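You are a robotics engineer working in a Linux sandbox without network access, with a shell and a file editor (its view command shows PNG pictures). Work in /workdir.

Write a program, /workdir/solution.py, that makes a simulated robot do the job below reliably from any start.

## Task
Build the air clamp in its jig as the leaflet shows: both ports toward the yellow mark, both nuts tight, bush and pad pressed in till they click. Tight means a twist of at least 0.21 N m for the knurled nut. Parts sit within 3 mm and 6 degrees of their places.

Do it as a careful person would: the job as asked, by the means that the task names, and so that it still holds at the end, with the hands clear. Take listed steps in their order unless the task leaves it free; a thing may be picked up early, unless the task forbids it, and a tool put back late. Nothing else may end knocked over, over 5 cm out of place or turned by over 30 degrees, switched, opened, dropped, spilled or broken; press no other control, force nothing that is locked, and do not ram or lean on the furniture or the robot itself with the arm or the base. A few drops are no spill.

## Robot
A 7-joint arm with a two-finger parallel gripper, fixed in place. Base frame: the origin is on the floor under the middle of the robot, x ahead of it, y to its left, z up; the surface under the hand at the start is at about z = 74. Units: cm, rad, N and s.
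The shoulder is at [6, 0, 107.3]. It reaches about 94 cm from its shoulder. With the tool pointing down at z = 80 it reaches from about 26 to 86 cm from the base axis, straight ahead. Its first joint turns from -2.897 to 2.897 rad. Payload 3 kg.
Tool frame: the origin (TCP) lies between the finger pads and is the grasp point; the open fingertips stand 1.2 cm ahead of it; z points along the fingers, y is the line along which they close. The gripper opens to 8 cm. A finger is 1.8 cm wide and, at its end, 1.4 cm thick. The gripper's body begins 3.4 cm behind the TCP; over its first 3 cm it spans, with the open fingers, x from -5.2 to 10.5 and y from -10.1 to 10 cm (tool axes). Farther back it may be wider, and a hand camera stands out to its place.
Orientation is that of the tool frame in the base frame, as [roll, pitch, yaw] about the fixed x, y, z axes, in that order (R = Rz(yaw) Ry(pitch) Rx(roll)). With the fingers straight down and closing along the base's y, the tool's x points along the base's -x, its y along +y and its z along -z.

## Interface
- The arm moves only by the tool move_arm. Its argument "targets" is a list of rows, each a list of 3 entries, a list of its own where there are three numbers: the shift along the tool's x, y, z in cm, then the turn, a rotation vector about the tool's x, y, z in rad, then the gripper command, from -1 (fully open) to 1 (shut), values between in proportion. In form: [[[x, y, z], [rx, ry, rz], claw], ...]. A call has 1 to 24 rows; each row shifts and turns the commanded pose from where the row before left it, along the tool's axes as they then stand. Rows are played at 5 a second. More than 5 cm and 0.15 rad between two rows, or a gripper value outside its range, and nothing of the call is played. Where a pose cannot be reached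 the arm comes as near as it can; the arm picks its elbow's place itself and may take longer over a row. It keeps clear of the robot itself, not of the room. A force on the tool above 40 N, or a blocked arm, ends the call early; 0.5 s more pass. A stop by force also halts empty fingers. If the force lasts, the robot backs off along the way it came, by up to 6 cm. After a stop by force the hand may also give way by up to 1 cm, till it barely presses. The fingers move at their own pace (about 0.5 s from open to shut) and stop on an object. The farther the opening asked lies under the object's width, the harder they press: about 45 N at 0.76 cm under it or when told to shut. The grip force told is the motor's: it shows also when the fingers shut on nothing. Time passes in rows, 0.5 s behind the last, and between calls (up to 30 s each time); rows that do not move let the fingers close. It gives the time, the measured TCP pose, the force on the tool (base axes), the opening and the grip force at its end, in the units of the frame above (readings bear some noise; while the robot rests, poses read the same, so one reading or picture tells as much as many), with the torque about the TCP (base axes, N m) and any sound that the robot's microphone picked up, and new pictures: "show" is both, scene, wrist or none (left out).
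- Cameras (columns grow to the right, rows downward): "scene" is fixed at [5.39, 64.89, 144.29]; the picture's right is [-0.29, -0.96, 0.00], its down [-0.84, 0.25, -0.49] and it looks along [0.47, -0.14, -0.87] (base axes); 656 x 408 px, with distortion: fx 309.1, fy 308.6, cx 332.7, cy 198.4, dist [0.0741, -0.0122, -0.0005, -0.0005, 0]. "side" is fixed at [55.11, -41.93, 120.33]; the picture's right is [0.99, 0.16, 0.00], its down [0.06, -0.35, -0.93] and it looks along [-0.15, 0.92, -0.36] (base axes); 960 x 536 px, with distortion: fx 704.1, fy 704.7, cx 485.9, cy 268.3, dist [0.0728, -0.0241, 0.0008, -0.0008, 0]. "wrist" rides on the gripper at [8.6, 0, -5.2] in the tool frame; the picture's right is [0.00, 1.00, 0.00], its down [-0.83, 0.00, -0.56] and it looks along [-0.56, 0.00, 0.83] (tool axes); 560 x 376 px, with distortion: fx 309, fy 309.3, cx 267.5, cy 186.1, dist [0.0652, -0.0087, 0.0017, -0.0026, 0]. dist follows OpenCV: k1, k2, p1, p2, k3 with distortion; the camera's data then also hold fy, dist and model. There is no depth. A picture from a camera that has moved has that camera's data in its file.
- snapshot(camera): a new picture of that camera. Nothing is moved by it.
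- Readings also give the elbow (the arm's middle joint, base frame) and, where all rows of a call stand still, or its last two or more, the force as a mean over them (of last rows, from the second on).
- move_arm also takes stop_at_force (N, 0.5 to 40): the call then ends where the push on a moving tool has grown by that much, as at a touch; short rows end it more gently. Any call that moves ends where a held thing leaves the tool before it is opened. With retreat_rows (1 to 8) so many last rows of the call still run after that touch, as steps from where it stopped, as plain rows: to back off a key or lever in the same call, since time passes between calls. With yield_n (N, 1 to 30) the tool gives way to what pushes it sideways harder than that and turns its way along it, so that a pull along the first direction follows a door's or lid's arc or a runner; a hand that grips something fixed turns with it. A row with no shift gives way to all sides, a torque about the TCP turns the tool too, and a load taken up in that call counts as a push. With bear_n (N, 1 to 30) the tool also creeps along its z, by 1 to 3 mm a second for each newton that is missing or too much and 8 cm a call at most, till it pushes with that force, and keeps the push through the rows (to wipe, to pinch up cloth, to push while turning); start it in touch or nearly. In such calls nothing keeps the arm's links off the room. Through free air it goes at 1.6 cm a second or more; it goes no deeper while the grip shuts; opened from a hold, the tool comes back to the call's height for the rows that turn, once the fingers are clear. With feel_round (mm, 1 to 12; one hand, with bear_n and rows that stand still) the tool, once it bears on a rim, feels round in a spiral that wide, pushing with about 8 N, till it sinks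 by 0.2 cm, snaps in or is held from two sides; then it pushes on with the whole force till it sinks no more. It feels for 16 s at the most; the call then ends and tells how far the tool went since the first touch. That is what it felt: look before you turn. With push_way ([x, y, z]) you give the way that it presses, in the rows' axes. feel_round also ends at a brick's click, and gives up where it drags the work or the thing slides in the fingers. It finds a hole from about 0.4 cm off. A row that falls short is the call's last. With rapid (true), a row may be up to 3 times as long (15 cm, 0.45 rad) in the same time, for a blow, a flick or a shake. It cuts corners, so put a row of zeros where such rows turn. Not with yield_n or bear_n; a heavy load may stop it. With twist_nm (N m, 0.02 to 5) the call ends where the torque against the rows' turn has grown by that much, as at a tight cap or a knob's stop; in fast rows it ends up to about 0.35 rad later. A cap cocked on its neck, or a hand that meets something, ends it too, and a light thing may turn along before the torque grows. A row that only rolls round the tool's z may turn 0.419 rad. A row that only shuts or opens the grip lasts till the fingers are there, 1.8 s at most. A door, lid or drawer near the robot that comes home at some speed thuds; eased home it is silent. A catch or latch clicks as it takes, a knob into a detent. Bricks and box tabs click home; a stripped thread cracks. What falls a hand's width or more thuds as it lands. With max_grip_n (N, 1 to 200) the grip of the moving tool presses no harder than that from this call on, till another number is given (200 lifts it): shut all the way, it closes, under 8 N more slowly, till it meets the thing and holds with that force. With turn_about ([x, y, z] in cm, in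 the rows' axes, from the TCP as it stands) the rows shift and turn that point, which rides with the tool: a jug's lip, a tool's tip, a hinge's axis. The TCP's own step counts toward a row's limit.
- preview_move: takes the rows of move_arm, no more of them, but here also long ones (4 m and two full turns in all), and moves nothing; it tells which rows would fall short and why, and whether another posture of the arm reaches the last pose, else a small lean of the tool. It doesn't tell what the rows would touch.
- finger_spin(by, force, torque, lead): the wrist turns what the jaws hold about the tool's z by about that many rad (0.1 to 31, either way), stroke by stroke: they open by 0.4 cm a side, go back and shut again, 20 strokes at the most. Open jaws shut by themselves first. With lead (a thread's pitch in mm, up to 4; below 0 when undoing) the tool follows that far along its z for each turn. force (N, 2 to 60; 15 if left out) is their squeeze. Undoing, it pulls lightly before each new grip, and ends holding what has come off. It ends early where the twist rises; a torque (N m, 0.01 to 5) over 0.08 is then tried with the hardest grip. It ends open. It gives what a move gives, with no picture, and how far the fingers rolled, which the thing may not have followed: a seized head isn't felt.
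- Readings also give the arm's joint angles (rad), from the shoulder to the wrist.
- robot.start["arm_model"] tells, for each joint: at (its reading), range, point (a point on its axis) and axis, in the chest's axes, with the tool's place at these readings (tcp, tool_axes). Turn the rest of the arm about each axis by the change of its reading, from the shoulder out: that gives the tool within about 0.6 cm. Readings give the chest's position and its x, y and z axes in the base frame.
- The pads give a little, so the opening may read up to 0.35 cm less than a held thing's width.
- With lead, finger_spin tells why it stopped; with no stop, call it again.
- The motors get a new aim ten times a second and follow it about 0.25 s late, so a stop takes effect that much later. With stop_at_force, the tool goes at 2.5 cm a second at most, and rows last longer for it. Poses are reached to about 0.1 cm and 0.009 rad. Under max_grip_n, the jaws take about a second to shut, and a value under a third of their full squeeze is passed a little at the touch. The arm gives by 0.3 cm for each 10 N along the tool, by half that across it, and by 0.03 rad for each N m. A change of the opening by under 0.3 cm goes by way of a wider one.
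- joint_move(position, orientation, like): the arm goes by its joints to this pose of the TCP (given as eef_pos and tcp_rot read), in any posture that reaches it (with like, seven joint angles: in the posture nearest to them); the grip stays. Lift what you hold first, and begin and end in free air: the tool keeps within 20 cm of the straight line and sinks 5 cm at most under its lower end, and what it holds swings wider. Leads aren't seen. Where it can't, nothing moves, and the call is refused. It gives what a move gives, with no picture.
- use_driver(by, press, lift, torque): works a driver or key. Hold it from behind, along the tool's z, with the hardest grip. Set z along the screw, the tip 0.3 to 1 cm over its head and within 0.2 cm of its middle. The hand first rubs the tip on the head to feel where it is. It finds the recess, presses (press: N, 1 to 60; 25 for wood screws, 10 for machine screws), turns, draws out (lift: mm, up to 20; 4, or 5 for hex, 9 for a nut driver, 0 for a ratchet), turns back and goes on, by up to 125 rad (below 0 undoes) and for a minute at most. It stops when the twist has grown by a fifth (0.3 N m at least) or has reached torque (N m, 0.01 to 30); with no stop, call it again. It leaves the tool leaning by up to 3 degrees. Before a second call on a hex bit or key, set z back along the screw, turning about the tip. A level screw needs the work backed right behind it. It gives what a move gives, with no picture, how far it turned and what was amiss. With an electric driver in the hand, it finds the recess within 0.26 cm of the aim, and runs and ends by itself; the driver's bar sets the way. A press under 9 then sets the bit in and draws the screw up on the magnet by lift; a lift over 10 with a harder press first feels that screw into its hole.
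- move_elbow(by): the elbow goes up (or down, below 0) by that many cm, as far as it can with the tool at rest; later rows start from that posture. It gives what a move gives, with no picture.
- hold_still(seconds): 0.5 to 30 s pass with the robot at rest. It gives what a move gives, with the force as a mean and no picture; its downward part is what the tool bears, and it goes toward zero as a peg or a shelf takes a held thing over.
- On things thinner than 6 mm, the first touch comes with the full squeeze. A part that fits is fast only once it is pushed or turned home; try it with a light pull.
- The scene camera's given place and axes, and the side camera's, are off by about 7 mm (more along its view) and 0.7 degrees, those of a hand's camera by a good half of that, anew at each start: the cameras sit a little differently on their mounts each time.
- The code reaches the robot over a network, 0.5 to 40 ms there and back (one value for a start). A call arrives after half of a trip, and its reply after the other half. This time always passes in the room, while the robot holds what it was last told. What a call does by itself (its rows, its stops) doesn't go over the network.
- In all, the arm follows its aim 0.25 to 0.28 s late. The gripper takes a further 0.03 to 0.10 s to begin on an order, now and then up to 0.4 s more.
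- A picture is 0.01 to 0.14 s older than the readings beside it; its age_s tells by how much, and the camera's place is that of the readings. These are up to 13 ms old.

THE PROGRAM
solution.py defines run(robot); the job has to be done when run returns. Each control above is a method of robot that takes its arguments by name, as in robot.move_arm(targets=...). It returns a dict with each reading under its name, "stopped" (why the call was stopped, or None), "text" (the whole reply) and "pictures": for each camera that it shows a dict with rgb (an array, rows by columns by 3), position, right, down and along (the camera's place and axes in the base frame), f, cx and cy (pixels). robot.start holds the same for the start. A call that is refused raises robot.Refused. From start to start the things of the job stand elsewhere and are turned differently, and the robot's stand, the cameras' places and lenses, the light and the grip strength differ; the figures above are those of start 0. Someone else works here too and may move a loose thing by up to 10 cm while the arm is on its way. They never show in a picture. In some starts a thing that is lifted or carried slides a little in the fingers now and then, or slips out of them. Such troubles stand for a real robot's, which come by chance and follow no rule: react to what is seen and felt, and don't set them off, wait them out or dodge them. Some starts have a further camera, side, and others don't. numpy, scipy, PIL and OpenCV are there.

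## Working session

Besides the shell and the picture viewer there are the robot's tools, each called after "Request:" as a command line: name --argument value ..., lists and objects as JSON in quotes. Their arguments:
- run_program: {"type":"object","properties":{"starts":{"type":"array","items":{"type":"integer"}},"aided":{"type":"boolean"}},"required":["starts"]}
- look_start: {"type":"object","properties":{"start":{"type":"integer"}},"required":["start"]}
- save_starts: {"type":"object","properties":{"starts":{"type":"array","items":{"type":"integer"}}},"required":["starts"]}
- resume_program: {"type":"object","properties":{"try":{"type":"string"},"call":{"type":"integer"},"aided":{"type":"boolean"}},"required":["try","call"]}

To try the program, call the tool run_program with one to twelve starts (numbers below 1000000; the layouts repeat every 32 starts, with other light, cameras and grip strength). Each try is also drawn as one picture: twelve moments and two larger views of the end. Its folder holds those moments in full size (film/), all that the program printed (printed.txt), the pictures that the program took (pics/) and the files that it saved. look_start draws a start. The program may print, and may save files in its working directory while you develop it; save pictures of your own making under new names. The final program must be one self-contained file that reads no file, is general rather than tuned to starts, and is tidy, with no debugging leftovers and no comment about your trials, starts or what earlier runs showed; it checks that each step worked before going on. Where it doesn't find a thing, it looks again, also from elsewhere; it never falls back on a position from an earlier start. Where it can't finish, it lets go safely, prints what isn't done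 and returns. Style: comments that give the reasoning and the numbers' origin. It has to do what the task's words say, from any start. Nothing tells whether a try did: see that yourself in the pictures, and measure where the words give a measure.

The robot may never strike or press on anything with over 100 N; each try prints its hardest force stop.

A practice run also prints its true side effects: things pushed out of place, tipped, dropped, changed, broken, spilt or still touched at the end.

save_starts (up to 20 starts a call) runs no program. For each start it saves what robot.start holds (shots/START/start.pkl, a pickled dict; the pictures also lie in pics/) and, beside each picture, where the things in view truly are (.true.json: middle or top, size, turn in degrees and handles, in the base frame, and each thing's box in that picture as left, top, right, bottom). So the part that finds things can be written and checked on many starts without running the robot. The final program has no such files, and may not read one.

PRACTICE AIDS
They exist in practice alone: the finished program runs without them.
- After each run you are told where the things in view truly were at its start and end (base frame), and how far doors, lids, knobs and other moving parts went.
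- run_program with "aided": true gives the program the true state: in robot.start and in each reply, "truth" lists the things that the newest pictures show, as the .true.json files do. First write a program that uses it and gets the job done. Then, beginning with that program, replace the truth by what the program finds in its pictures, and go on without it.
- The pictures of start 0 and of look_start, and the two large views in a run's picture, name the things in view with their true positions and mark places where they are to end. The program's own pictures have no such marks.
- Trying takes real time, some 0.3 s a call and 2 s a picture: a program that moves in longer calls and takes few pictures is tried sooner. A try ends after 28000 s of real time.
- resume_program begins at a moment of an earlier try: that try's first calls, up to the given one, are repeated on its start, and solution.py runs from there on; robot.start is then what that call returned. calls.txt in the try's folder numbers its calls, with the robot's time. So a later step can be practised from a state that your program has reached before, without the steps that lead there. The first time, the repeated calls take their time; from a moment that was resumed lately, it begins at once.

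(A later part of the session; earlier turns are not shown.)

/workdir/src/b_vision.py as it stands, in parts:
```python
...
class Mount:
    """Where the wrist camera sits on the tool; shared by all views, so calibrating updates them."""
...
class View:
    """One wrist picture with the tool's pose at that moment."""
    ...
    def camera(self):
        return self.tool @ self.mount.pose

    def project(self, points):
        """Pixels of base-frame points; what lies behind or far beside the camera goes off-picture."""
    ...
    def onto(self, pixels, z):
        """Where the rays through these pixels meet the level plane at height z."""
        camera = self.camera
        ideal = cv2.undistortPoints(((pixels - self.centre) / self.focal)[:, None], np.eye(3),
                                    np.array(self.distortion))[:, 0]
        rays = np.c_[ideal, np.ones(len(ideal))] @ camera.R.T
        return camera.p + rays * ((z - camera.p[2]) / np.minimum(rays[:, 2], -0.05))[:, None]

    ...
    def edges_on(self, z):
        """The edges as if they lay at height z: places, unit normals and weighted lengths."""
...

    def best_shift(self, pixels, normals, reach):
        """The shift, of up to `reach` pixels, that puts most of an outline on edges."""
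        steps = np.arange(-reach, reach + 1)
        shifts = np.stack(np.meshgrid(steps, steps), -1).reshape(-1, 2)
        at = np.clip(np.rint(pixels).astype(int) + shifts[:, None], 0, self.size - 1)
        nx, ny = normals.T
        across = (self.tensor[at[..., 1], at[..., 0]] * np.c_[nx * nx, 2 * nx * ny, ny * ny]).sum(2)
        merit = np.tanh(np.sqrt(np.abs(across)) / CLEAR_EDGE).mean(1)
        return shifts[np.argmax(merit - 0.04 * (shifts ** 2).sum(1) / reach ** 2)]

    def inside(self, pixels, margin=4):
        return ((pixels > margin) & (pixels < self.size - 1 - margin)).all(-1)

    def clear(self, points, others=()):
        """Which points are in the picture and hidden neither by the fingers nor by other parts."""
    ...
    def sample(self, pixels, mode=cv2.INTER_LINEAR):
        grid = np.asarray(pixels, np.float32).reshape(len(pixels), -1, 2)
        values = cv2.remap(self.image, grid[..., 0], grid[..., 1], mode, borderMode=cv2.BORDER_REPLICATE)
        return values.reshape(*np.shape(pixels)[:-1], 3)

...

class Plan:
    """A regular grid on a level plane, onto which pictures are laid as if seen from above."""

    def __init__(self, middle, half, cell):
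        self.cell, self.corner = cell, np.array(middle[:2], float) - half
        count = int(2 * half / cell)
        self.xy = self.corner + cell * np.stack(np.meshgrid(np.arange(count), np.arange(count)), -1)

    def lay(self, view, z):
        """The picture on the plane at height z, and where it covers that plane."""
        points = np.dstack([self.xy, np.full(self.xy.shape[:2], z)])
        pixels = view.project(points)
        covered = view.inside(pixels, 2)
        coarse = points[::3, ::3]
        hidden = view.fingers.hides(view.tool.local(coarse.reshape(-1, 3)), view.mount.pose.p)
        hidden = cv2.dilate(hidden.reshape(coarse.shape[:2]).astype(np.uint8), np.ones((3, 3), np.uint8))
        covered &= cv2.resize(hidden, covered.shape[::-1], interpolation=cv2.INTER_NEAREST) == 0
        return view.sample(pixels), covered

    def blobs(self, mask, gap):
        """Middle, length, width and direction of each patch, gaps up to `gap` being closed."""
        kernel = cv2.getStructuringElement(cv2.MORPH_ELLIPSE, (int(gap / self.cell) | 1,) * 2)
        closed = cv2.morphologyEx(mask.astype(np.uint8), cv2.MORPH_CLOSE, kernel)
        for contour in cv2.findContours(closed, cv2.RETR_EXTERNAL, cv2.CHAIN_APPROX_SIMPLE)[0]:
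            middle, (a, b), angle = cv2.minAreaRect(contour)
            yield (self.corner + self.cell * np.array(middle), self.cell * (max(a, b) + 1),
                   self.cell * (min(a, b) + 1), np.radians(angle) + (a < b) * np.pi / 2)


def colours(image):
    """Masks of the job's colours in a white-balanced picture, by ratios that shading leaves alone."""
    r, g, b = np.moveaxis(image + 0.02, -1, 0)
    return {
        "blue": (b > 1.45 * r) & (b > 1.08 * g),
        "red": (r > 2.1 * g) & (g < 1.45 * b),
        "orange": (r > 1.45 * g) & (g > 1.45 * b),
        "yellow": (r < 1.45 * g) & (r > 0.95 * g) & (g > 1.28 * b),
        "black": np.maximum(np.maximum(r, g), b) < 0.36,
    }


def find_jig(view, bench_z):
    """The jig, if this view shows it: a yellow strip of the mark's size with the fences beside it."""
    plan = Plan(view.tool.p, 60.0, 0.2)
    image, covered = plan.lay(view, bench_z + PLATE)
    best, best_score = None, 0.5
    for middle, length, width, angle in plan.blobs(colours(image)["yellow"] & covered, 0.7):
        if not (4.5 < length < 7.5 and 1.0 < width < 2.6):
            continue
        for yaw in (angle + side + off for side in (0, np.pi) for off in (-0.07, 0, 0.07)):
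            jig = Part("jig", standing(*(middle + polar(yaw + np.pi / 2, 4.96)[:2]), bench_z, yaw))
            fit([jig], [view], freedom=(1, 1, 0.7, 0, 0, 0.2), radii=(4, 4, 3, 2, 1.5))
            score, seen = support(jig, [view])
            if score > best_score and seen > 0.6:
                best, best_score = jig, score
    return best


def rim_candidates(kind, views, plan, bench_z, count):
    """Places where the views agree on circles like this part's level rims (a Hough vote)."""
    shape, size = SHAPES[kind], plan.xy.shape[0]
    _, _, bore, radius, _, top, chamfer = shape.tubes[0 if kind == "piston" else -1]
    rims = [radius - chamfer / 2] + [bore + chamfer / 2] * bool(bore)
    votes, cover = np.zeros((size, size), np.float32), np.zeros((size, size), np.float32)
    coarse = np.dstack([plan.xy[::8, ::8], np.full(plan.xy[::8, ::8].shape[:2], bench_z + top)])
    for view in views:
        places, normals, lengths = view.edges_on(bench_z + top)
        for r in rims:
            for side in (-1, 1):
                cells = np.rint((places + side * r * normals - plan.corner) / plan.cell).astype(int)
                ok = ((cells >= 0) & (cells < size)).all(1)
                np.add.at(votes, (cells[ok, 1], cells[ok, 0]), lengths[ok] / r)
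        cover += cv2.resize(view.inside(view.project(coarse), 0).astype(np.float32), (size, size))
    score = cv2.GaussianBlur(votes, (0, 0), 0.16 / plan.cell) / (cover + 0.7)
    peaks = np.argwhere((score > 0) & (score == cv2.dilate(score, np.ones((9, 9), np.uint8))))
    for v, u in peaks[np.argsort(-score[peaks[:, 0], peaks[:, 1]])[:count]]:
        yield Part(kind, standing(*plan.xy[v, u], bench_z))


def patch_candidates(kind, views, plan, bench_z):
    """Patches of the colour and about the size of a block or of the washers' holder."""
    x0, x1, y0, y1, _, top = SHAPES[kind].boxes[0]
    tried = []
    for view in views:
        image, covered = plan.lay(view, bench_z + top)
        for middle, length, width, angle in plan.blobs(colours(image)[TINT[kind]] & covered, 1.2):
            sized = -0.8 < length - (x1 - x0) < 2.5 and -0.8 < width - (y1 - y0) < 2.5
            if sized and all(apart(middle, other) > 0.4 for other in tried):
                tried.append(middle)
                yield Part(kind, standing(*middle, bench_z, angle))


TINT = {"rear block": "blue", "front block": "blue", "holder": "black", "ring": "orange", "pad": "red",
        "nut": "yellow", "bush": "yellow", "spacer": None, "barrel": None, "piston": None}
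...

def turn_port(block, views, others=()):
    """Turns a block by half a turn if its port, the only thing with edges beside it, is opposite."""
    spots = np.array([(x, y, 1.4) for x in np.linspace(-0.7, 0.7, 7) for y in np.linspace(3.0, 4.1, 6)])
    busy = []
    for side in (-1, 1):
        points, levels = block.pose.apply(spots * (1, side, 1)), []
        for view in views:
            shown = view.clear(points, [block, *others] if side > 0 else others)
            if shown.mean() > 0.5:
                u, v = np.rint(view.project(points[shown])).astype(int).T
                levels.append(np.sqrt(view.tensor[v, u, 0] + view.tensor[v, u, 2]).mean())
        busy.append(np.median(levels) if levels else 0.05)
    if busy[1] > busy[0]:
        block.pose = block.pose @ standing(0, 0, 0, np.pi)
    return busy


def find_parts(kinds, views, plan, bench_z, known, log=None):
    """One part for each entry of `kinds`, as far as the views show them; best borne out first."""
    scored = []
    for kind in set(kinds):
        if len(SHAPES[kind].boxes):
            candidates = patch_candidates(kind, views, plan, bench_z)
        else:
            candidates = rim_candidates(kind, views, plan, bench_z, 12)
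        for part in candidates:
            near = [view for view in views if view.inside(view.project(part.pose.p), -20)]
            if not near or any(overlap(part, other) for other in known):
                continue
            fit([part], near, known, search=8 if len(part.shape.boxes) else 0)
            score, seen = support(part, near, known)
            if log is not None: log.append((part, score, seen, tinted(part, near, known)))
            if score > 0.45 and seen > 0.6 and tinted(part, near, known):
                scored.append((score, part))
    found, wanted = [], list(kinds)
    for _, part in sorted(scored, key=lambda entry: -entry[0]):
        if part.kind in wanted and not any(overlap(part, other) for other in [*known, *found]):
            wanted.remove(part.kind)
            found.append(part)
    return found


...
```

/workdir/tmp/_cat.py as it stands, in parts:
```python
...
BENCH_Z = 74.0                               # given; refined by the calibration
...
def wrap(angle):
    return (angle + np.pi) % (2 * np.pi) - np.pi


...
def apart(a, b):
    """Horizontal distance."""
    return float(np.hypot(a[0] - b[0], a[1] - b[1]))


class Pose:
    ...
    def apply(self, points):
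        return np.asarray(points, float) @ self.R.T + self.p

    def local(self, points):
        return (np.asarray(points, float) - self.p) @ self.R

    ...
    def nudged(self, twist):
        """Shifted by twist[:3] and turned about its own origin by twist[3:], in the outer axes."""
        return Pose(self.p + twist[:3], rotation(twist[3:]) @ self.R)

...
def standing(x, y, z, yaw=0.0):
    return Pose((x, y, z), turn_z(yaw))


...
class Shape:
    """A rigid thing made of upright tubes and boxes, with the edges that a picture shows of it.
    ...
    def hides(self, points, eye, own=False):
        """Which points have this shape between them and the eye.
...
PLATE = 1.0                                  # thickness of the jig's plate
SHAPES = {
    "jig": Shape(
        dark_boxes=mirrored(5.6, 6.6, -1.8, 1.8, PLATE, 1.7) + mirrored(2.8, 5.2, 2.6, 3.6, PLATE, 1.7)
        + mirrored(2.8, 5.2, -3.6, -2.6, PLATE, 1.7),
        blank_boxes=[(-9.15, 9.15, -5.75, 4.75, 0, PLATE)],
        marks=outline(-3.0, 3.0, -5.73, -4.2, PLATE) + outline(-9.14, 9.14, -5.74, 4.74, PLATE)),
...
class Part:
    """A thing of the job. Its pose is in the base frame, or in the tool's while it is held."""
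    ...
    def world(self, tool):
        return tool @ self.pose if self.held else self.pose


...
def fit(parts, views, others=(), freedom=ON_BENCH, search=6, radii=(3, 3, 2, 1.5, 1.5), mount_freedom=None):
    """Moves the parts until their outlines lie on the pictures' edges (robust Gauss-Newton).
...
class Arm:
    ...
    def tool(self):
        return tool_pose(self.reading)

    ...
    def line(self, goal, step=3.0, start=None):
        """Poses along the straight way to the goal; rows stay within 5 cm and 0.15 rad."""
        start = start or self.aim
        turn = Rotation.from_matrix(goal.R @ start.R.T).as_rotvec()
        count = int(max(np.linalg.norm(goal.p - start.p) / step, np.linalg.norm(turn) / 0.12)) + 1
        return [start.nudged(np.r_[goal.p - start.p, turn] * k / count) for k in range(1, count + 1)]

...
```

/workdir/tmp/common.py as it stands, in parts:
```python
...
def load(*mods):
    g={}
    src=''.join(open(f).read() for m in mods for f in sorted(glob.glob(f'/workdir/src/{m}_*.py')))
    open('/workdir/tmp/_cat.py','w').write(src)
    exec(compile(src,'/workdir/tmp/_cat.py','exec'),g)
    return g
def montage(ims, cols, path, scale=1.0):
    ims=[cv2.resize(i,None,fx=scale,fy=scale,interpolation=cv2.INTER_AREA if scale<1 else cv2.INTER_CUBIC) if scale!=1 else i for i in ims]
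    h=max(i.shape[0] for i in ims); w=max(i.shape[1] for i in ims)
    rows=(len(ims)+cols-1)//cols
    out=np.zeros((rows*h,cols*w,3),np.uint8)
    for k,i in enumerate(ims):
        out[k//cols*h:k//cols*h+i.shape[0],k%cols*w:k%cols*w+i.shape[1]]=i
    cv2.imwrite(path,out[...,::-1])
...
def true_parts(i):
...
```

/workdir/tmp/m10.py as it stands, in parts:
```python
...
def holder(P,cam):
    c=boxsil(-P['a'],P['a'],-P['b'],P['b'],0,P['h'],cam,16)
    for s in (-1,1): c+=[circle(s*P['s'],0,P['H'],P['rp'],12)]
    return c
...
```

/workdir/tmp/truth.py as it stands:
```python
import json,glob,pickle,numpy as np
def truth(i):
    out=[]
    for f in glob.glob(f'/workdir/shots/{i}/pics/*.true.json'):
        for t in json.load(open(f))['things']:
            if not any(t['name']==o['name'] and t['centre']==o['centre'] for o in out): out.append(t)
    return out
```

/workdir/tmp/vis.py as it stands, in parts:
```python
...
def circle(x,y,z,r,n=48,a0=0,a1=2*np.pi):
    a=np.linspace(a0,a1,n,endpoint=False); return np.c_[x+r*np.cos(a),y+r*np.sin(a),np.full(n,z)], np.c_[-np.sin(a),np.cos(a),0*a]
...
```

```bash
cd /workdir && cat > tmp/t5.py <<'E'
from common import *
g=load('a','b','c'); globals().update(g)
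log=pickle.load(open('/workdir/runs/006_start0/log.pkl','rb'))
print(type(log),len(log))
log=[r for r in log if isinstance(r,dict)] if isinstance(log,list) else log
mount=Mount(log[0]); mount.pose=mount.pose.nudged(np.array([0.2,0.25,0,0,0,0]))
views=[View(r,mount) for r in log]
T=true_parts(0); ims=[]
for k,c,y in T:
    if 'block' not in k: continue
    p=Part(k,standing(*c,y))
    vs=sorted([v for v in views if v.clear(p.pose.apply(np.array([[0,-3.5,2.4]])),[p])[0]],key=lambda v:np.linalg.norm(v.camera.p-c))[:4]
    for v in vs:
        q=Part(k,standing(*c,y)); fit([q],[v],search=10)
        u=v.project(q.pose.apply([0,-3.3,1.2])).astype(int); 
        im=np.clip(v.image*170,0,255).astype(np.uint8); R=45
        im=cv2.getRectSubPix(im,(2*R+1,2*R+1),tuple(map(float,u))); im=cv2.resize(im,None,fx=5,fy=5,interpolation=cv2.INTER_CUBIC)
        zc=1.0 if k=='rear block' else 1.3
        for yy in (-2.5,-3.0,-3.5,-4.0,-4.2):
            for a in np.linspace(0,2*np.pi,24):
                w=(v.project(q.pose.apply([0.6*np.cos(a),yy,zc+0.6*np.sin(a)]))-u+R+0.5)*5-0.5
                if yy in(-4.2,): cv2.circle(im,tuple(map(int,w)),1,(255,0,0),-1)
        ims.append(im); print(k,q.pose.local(v.camera.p))
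montage(ims,4,'o.png')
E
cd tmp && python3 t5.py
```

```text
<class 'list'> 34
rear block [-11.41  -4.95  24.02]
rear block [-6.29 10.13 24.94]
rear block [ -7.57 -13.11  23.46]
rear block [-4.69 -1.33 29.82]
```

View /workdir/tmp/o.png

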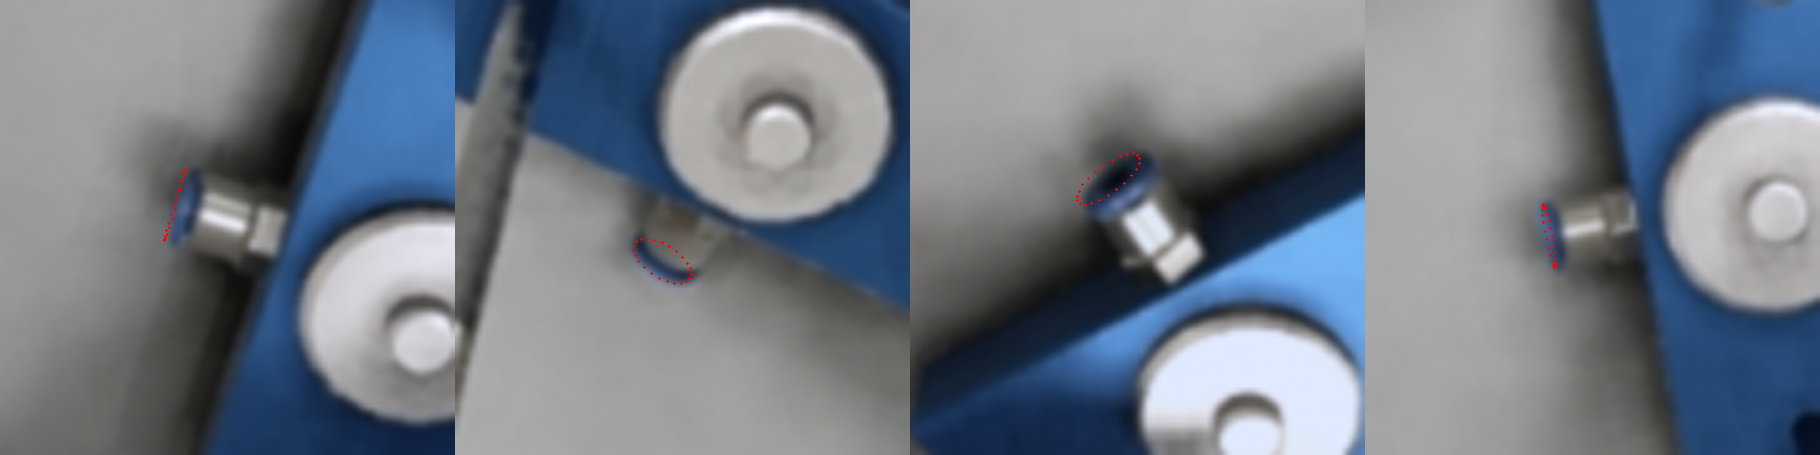

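```bash
cd /workdir && python3 - <<'E'
p='src/b_vision.py'; s=open(p).read()
a=s.index('class Plan:'); b=s.index('def colours')
s=s[:a]+'''class Plan:
    """A square grid on the bench."""

    def __init__(self, middle, half, cell):
        self.cell, self.corner, self.size = cell, np.array(middle[:2], float) - half, int(2 * half / cell)
        self.xy = self.corner + cell * np.stack(np.meshgrid(*[np.arange(self.size)] * 2), -1)

    def cells(self, points):
        """Rows and columns of the points; those outside go to the border."""
        index = np.clip(np.rint((points[..., :2] - self.corner) / self.cell), 0, self.size - 1).astype(int)
        return index[..., 1], index[..., 0]

    def at(self, z, stride=1):
        xy = self.xy[::stride, ::stride]
        return np.dstack([xy, np.full(xy.shape[:2], z)])


'''+s[b:]
s=s.replace('''    def best_shift(''','''    def patches(self, colour, z, gap):
        """Middle, length, width and direction of each patch of a colour, laid at height z."""
        kernel = cv2.getStructuringElement(cv2.MORPH_ELLIPSE, (gap, gap))
        mask = cv2.morphologyEx(colours(self.image)[colour].astype(np.uint8), cv2.MORPH_CLOSE, kernel)
        for contour in cv2.findContours(mask, cv2.RETR_EXTERNAL, cv2.CHAIN_APPROX_NONE)[0]:
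            if len(contour) > 12:
                outline = self.onto(contour[:, 0].astype(float), z)[:, :2].astype(np.float32)
                middle, (a, b), angle = cv2.minAreaRect(outline)
                yield np.array(middle), max(a, b), min(a, b), np.radians(angle) + (a < b) * np.pi / 2

    def best_shift(''')
s=s.replace('''    plan = Plan(view.tool.p, 60.0, 0.2)
    image, covered = plan.lay(view, bench_z + PLATE)
''','')
s=s.replace('''plan.blobs(colours(image)["yellow"] & covered, 0.7):''','''view.patches("yellow", bench_z + PLATE, 5):''')
s=s.replace("1.0 < width < 2.6","0.9 < width < 2.6")
a=s.index('def rim_candidates'); b=s.index('TINT = ')
s=s[:a]+'''def rim_candidates(kind, views, plan, bench_z, count):
    """Places where the views agree on circles like this part's level rims (a Hough vote)."""
    _, _, bore, radius, _, top, chamfer = SHAPES[kind].tubes[0 if kind == "piston" else -1]
    rims = [radius - chamfer / 2] + [bore + chamfer / 2] * bool(bore)
    votes, cover = np.zeros((plan.size, plan.size), np.float32), 0.7
    for view in views:
        places, normals, lengths = view.edges_on(bench_z + top)
        for r in rims:
            for side in (-1, 1):
                np.add.at(votes, plan.cells(places + side * r * normals), lengths / r)
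        cover = cover + view.inside(view.project(plan.at(bench_z + top, 8)), 0).astype(np.float32)
    votes[[0, -1]] = votes[:, [0, -1]] = 0
    score = cv2.GaussianBlur(votes, (0, 0), 0.16 / plan.cell) / cv2.resize(cover, votes.shape)
    peaks = np.argwhere((score > 0) & (score == cv2.dilate(score, np.ones((9, 9), np.uint8))))
    for v, u in peaks[np.argsort(-score[peaks[:, 0], peaks[:, 1]])[:count]]:
        yield Part(kind, standing(*plan.xy[v, u], bench_z))


def patch_candidates(kind, views, bench_z):
    """Patches of the colour and about the size of a block or of the washers' holder."""
    x0, x1, y0, y1, _, top = SHAPES[kind].boxes[0]
    tried = []
    for view in views:
        for gap in (3, 11):                          # the wider one bridges a tie rod in front
            for middle, length, width, angle in view.patches(TINT[kind], bench_z + top, gap):
                sized = -0.9 < length - (x1 - x0) < 2.5 and -0.9 < width - (y1 - y0) < 2.5
                if sized and all(apart(middle, other) > 0.5 for other in tried):
                    tried.append(middle)
                    yield Part(kind, standing(*middle, bench_z, angle))


'''+s[b:]
s=s.replace("patch_candidates(kind, views, plan, bench_z)","patch_candidates(kind, views, bench_z)")
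a=s.index('def turn_port'); b=s.index('def find_parts')
s=s[:a]+'''def port_evidence(block, views, others=()):
    """Above 0 if the port's blue collar shows at the block's -y, below 0 if it shows opposite."""
    middle = block.shape.boxes[0, 5] / 2 + 0.1
    collar = np.array([[(0.55 * np.cos(a), y, middle + 0.55 * np.sin(a)) for y in np.linspace(3.85, 4.3, 5)]
                       for a in np.linspace(0.6, np.pi - 0.6, 7)])
    evidence = 0.0
    for side in (-1, 1):
        levels = []
        for view in views:
            pose, eye = block.world(view.tool), view.camera.p
            points = pose.apply(collar * (1, side, 1))
            # Where the block lies before or behind the spot, its own blue would be taken for a collar.
            beyond = pose.local(points[:, 0] + 0.2 * (points[:, 0] - eye))
            body = Shape(blank_boxes=block.shape.boxes[:1] + (-0.2, 0.2) * 3)
            shown = view.clear(points[:, 2], [other for other in others if other is not block])
            shown &= ~body.hides(beyond, pose.local(eye))
            if shown.sum() > 2:
                r, _, b = np.moveaxis(view.sample(view.project(points[shown])), -1, 0)
                levels.append(((b - r) / (b + r + 0.1)).max(1).mean())
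        evidence -= side * (np.median(levels) - 0.06 if levels else 0.0)
    return evidence


'''+s[b:]
open(p,'w').write(s)
E
cat > tmp/t4.py <<'E'
from common import *
g=load('a','b','c'); globals().update(g)
KINDS=['rear block','front block','holder','ring','ring','pad','nut','nut','bush','spacer','barrel','piston']
stat={}
for s in map(int,sys.argv[1:]):
    n0,jp,jy,log=pickle.load(open(f'/workdir/runs/007_start{s}/log.pkl','rb'))
    mount=Mount(log[0]); m0=mount.pose
    views=[View(r,mount) for r in log]
    jig=find_jig(views[n0-1],BENCH_Z)
    fit([jig],views[-5:],freedom=(1,1,0.1,0,0,0.2),search=16,radii=(4,3,3,2,1.5,1.5),mount_freedom=(0.4,0.4,0.4,0.012,0.012,0.012))
    t=time.time(); L=[]; m1=mount.pose
    found=find_parts(KINDS,views,Plan(jig.pose.p,50,0.15),BENCH_Z,[jig],L)
    t=time.time()-t
    T=true_parts(s); w=[c for k,c,_ in T if k=='washer']
    if len(w)==2: T.append(('holder',(w[0]+w[1])/2,0))
    miss=[k for k,c,_ in T if k!='washer' and not any(p.kind==k and apart(p.pose.p,c)<0.4 for p in found)]
    wrong=[(p.kind,p.pose.p) for p in found if not any(p.kind==k and apart(p.pose.p,c)<0.4 for k,c,_ in T)]
    ports=[]
    for p in found:
        if 'block' in p.kind:
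            b=port_evidence(p,views,found); y=[y for k,c,y in T if k==p.kind]
            if b<0: p.pose=p.pose@standing(0,0,0,np.pi)
            ports+=[abs(b),np.degrees(wrap(p.pose.yaw-y[0]))]
    def err(): return np.array([min((p.pose.p-c for k,c,_ in T if k==p.kind),key=lambda d:np.hypot(*d[:2]),default=np.zeros(3))[:2] for p in found])
    e0=err()
    fit([jig]+found,views,[jig]+found,freedom=(1,1,0.05,0,0,0.2),search=0,radii=(2,2,1.5,1.5),mount_freedom=(0.2,0.2,0.2,0.006,0.006,0.006))
    e1=err()
    print(s,'%.1fs'%t,len(found),'miss',miss,'wrong',wrong,np.array(ports),'| err',e0.mean(0),e0.std(0),e1.mean(0),e1.std(0),'dm',mount.pose.p-m1.p,1000*Rotation.from_matrix(mount.pose.R@m1.R.T).as_rotvec(),'z',np.round(np.mean([p.pose.p[2] for p in found]),2),jig.pose.p,np.degrees(jig.pose.yaw).round(1))
    pickle.dump((mount.pose.p,mount.pose.R,[(p.kind,p.pose.p,p.pose.yaw) for p in [jig]+found]),open(f'/workdir/tmp/found{s}.pkl','wb'))
E
cd tmp && python3 t4.py 32 33 34 35 36 37 > a.txt & cd /workdir/tmp && python3 t4.py 38 39 40 41 42 43 > b.txt; wait; cat a.txt b.txt
```

```text
32 9.6s 11 miss ['pad', 'nut'] wrong [('pad', array([80.09, 38.01, 74.  ]))] [0.13 0.67 0.17 0.92] | err [-0.05 -0.07] [0.17 0.17] [-0.   -0.02] [0.04 0.03] dm [ 0.12  0.16 -0.03] [-1.75 -4.97 12.1 ] z 73.98 [49.86 42.06 73.93] -45.0
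33 8.2s 12 miss [] wrong [] [0.15 0.39 0.36 0.57] | err [-0.03 -0.01] [0.1  0.12] [-0.01  0.01] [0.04 0.04] dm [-0.02  0.09 -0.04] [-2.1   0.73  8.8 ] z 73.99 [56.94 35.   73.99] -45.0
34 7.5s 12 miss [] wrong [] [ 0.21 -0.31  0.31 -0.2 ] | err [-0.15 -0.11] [0.09 0.09] [-0.   -0.02] [0.03 0.03] dm [0.25 0.06 0.06] [  2.77 -11.4   -1.03] z 73.99 [56.94 42.06 73.97] -45.0
35 6.7s 12 miss [] wrong [] [ 0.2   0.68  0.12 -0.77] | err [0.1  0.07] [0.07 0.08] [-0.01  0.01] [0.03 0.03] dm [-0.18 -0.11 -0.02] [-2.03  7.82 -4.32] z 74.01 [49.87 42.06 74.05] -45.0
36 7.9s 12 miss [] wrong [] [ 0.23 -0.25  0.34  0.77] | err [0.11 0.09] [0.09 0.08] [-0.01  0.01] [0.03 0.04] dm [-0.2  -0.03 -0.05] [-1.79  8.94  0.76] z 74.0 [53.4  38.53 74.02] -45.0
37 10.7s 12 miss [] wrong [] [ 0.21 -1.01  0.2   0.33] | err [-0.02 -0.12] [0.15 0.11] [-0.01 -0.  ] [0.04 0.03] dm [ 0.1  -0.22 -0.08] [ -2.56  -3.12 -10.91] z 73.99 [60.46 31.46 73.97] -45.0
38 8.0s 12 miss ['front block'] wrong [('front block', array([81.53, 35.34, 74.  ]))] [0.19 0.02 0.28 0.05] | err [0.13 0.11] [0.1  0.04] [-0.02 -0.01] [0.02 0.03] dm [-0.2   0.03  0.01] [0.87 8.39 0.5 ] z 74.01 [46.32 45.59 74.03] -45.0
39 9.4s 12 miss [] wrong [] [0.17 0.22 0.18 0.23] | err [ 0.02 -0.01] [0.05 0.09] [0.01 0.01] [0.02 0.03] dm [-0.   -0.13 -0.03] [-1.92  0.67 -5.7 ] z 73.99 [53.41 38.53 74.  ] -45.0
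40 9.8s 12 miss [] wrong [] [ 0.13 -0.44  0.16 -0.4 ] | err [ 0.01 -0.01] [0.03 0.04] [-0. -0.] [0.03 0.04] dm [ 0.02 -0.06  0.02] [-1.84 -0.91 -1.13] z 74.0 [49.86 42.06 74.01] -45.0
41 7.3s 12 miss [] wrong [] [ 0.27 -0.25  0.19 -0.03] | err [0.03 0.05] [0.05 0.05] [ 0.01 -0.01] [0.03 0.03] dm [-0.11  0.   -0.01] [-0.55  4.07  1.32] z 74.0 [49.87 49.13 74.01] -45.0
42 10.3s 12 miss [] wrong [] [ 0.14  0.38  0.3  -0.01] | err [-0.03 -0.09] [0.06 0.04] [ 0.01 -0.03] [0.04 0.03] dm [ 0.11 -0.    0.02] [-0.2  -4.99 -0.55] z 73.99 [46.34 45.59 73.97] -45.0
43 8.0s 12 miss [] wrong [] [ 0.13 -0.07  0.13 -0.43] | err [-0.01  0.08] [0.06 0.06] [-0.03  0.  ] [0.03 0.04] dm [-0.2  -0.02 -0.05] [ 0.68  7.85 -2.44] z 73.99 [28.64 56.22 73.99] -45.0
```

```bash
cd /workdir && cat >> tmp/common.py <<'E'
def survey(g,s):
    n0,jp,jy,log=pickle.load(open(f'/workdir/runs/007_start{s}/log.pkl','rb'))
    mp,mR,ps=pickle.load(open(f'/workdir/tmp/found{s}.pkl','rb'))
    mount=g['Mount'](log[0]); mount.pose=g['Pose'](mp,mR)
    views=[g['View'](r,mount) for r in log]
    parts=[g['Part'](k,g['standing'](*p,y)) for k,p,y in ps]
    return views,parts
E
cat > tmp/t6.py <<'E'
from common import *
g=load('a','b','c'); globals().update(g)
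ims=[]
for s in map(int,sys.argv[1:]):
    views,parts=survey(g,s); jig=parts[0]
    c=0.25; xs=np.arange(-65,65,c); ys=np.arange(50,-40,-c)
    X,Y=np.meshgrid(xs,ys); P=jig.pose.apply(np.dstack([X,Y,0*X]))
    st=[]
    for v in views:
        px=v.project(P); ok=v.clear(P.reshape(-1,3)).reshape(X.shape)
        im=v.sample(px); im[~ok]=np.nan; st.append(im)
    med=np.nanmedian(np.array(st),axis=0); im=np.clip(np.nan_to_num(med)*170,0,255).astype(np.uint8)
    for x in range(-60,61,10): cv2.line(im,(int((x+65)/c),0),(int((x+65)/c),6),(255,0,0))
    for y in range(-40,51,10): cv2.line(im,(0,int((50-y)/c)),(6,int((50-y)/c)),(255,0,0))
    ims.append(im)
montage(ims,3,'o.png')
E
cd tmp && python3 t6.py 32 33 34 35 36 37 38 39 40 41 42 43 2>/dev/null
```

```text
(no output)
```

View /workdir/tmp/o.png

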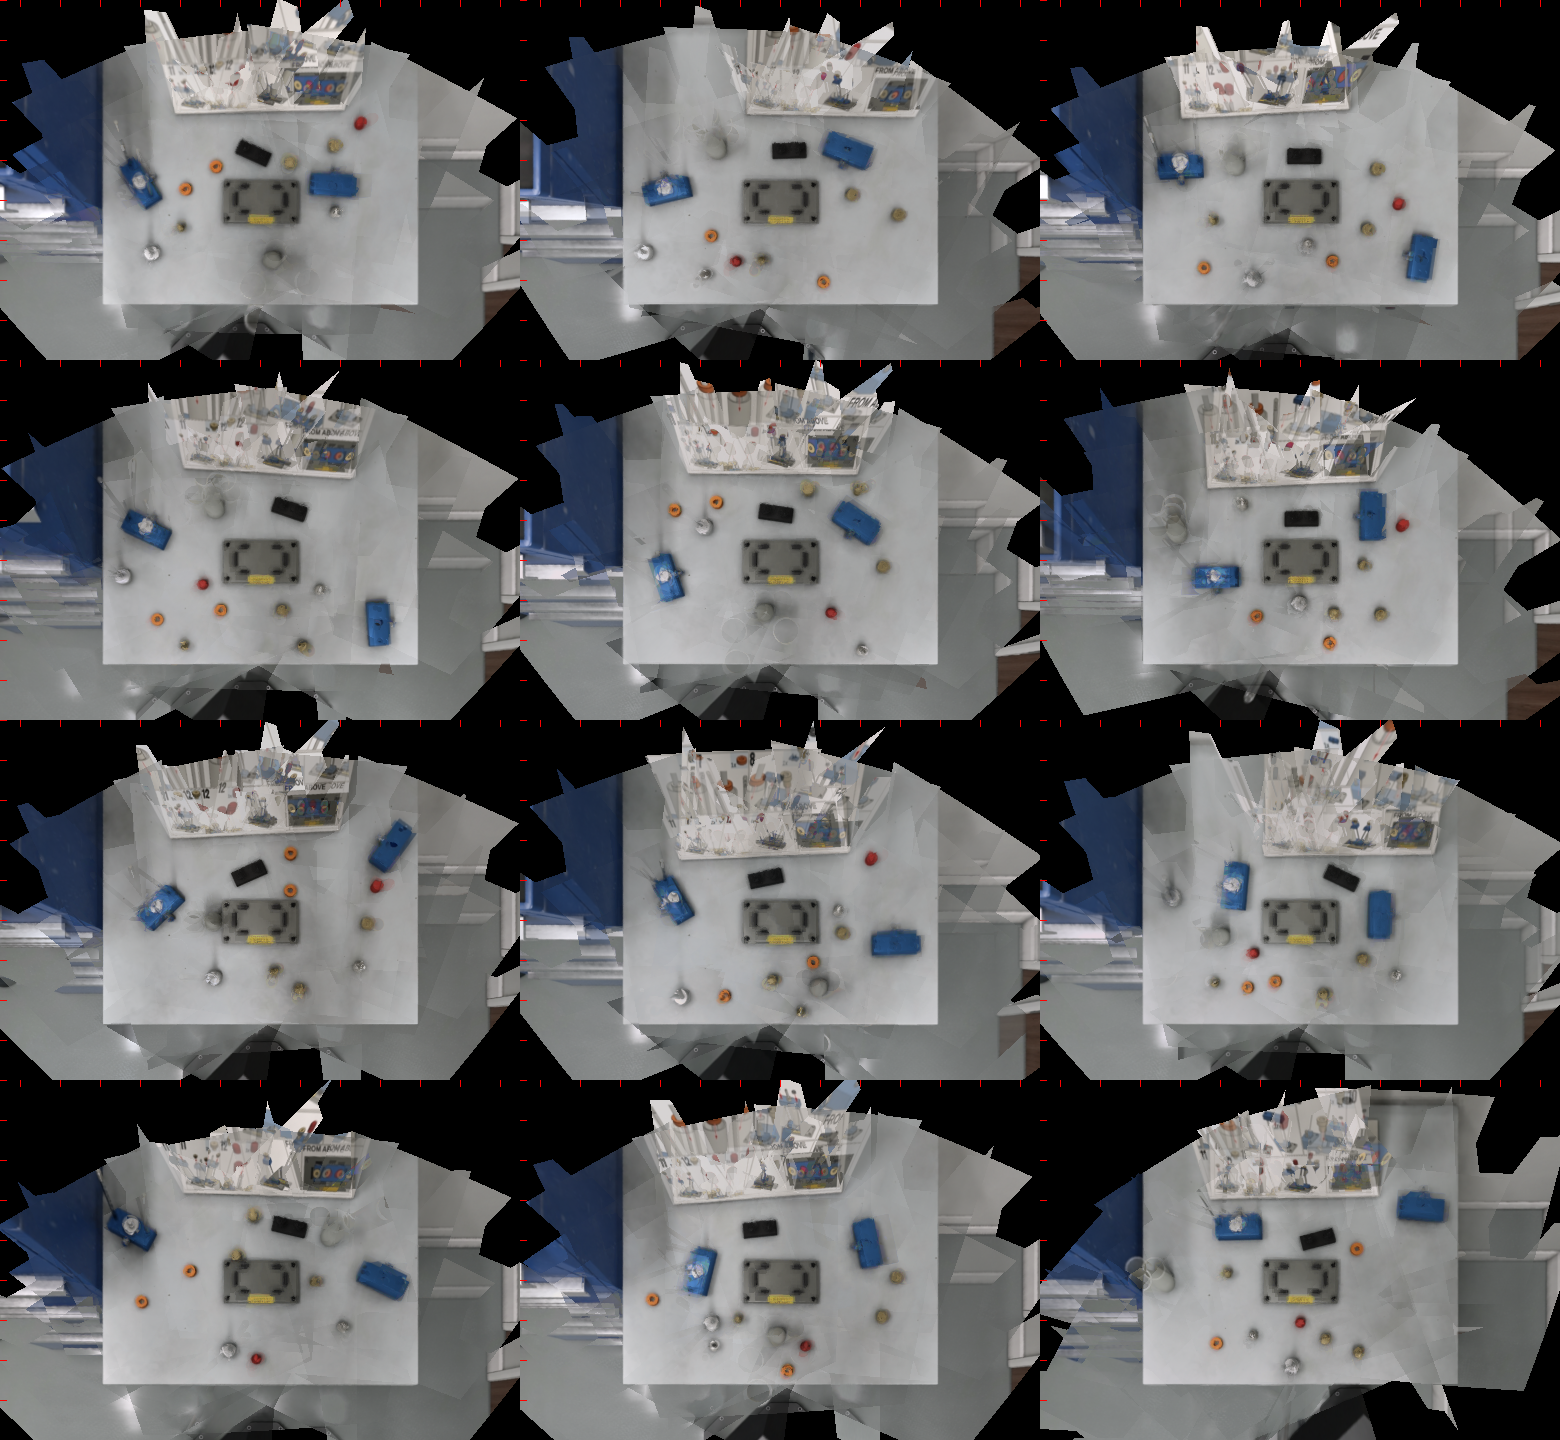

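```bash
cd /workdir && cat > tmp/t7.py <<'E'
from common import *
g=load('a','b','c'); globals().update(g)
ims=[]
def poly(im,v,pts,c):
    pts=np.array(pts,float)
    for a,b in zip(pts[:-1],pts[1:]):
        P=jig.pose.apply(a+(b-a)*np.linspace(0,1,60)[:,None]); ok=v.camera.local(P)[:,2]>2
        for u in v.project(P)[ok]: cv2.circle(im,tuple(np.rint(u*1.5+0.25).astype(int)),1,c,-1)
for s,ks in ((35,(4,5)),(43,(-10,-9)),(41,(-10,-9))):
    views,parts=survey(g,s); jig=parts[0]
    for k in ks:
        v=views[k]; im=cv2.resize(np.clip(v.image**0.6*190,0,255).astype(np.uint8),None,fx=1.5,fy=1.5,interpolation=cv2.INTER_CUBIC)
        print(s,k,jig.pose.local(v.camera.p))
        X,Y,H=float(sys.argv[1]),float(sys.argv[2]),float(sys.argv[3])
        poly(im,v,[(-39.3,30,0),(-39.3,-26,0),(0,-26,0)],(255,0,0))
        poly(im,v,[(X,Y,-30),(X,Y,H),(X,40,H)],(0,255,0)); poly(im,v,[(X,Y,H),(X-40,Y,H)],(0,255,0))
        ims.append(im)
montage(ims,2,'o.png')
E
cd tmp && python3 t7.py -41 -2 26
```

```text
35 4 [-19.36 -25.54  40.12]
35 5 [-25.84  -6.46  40.07]
43 -10 [ -7.31 -30.87  40.25]
43 -9 [-21.09 -16.17  40.24]
41 -10 [-17.13 -32.3   39.93]
41 -9 [-25.35 -13.95  40.1 ]
```

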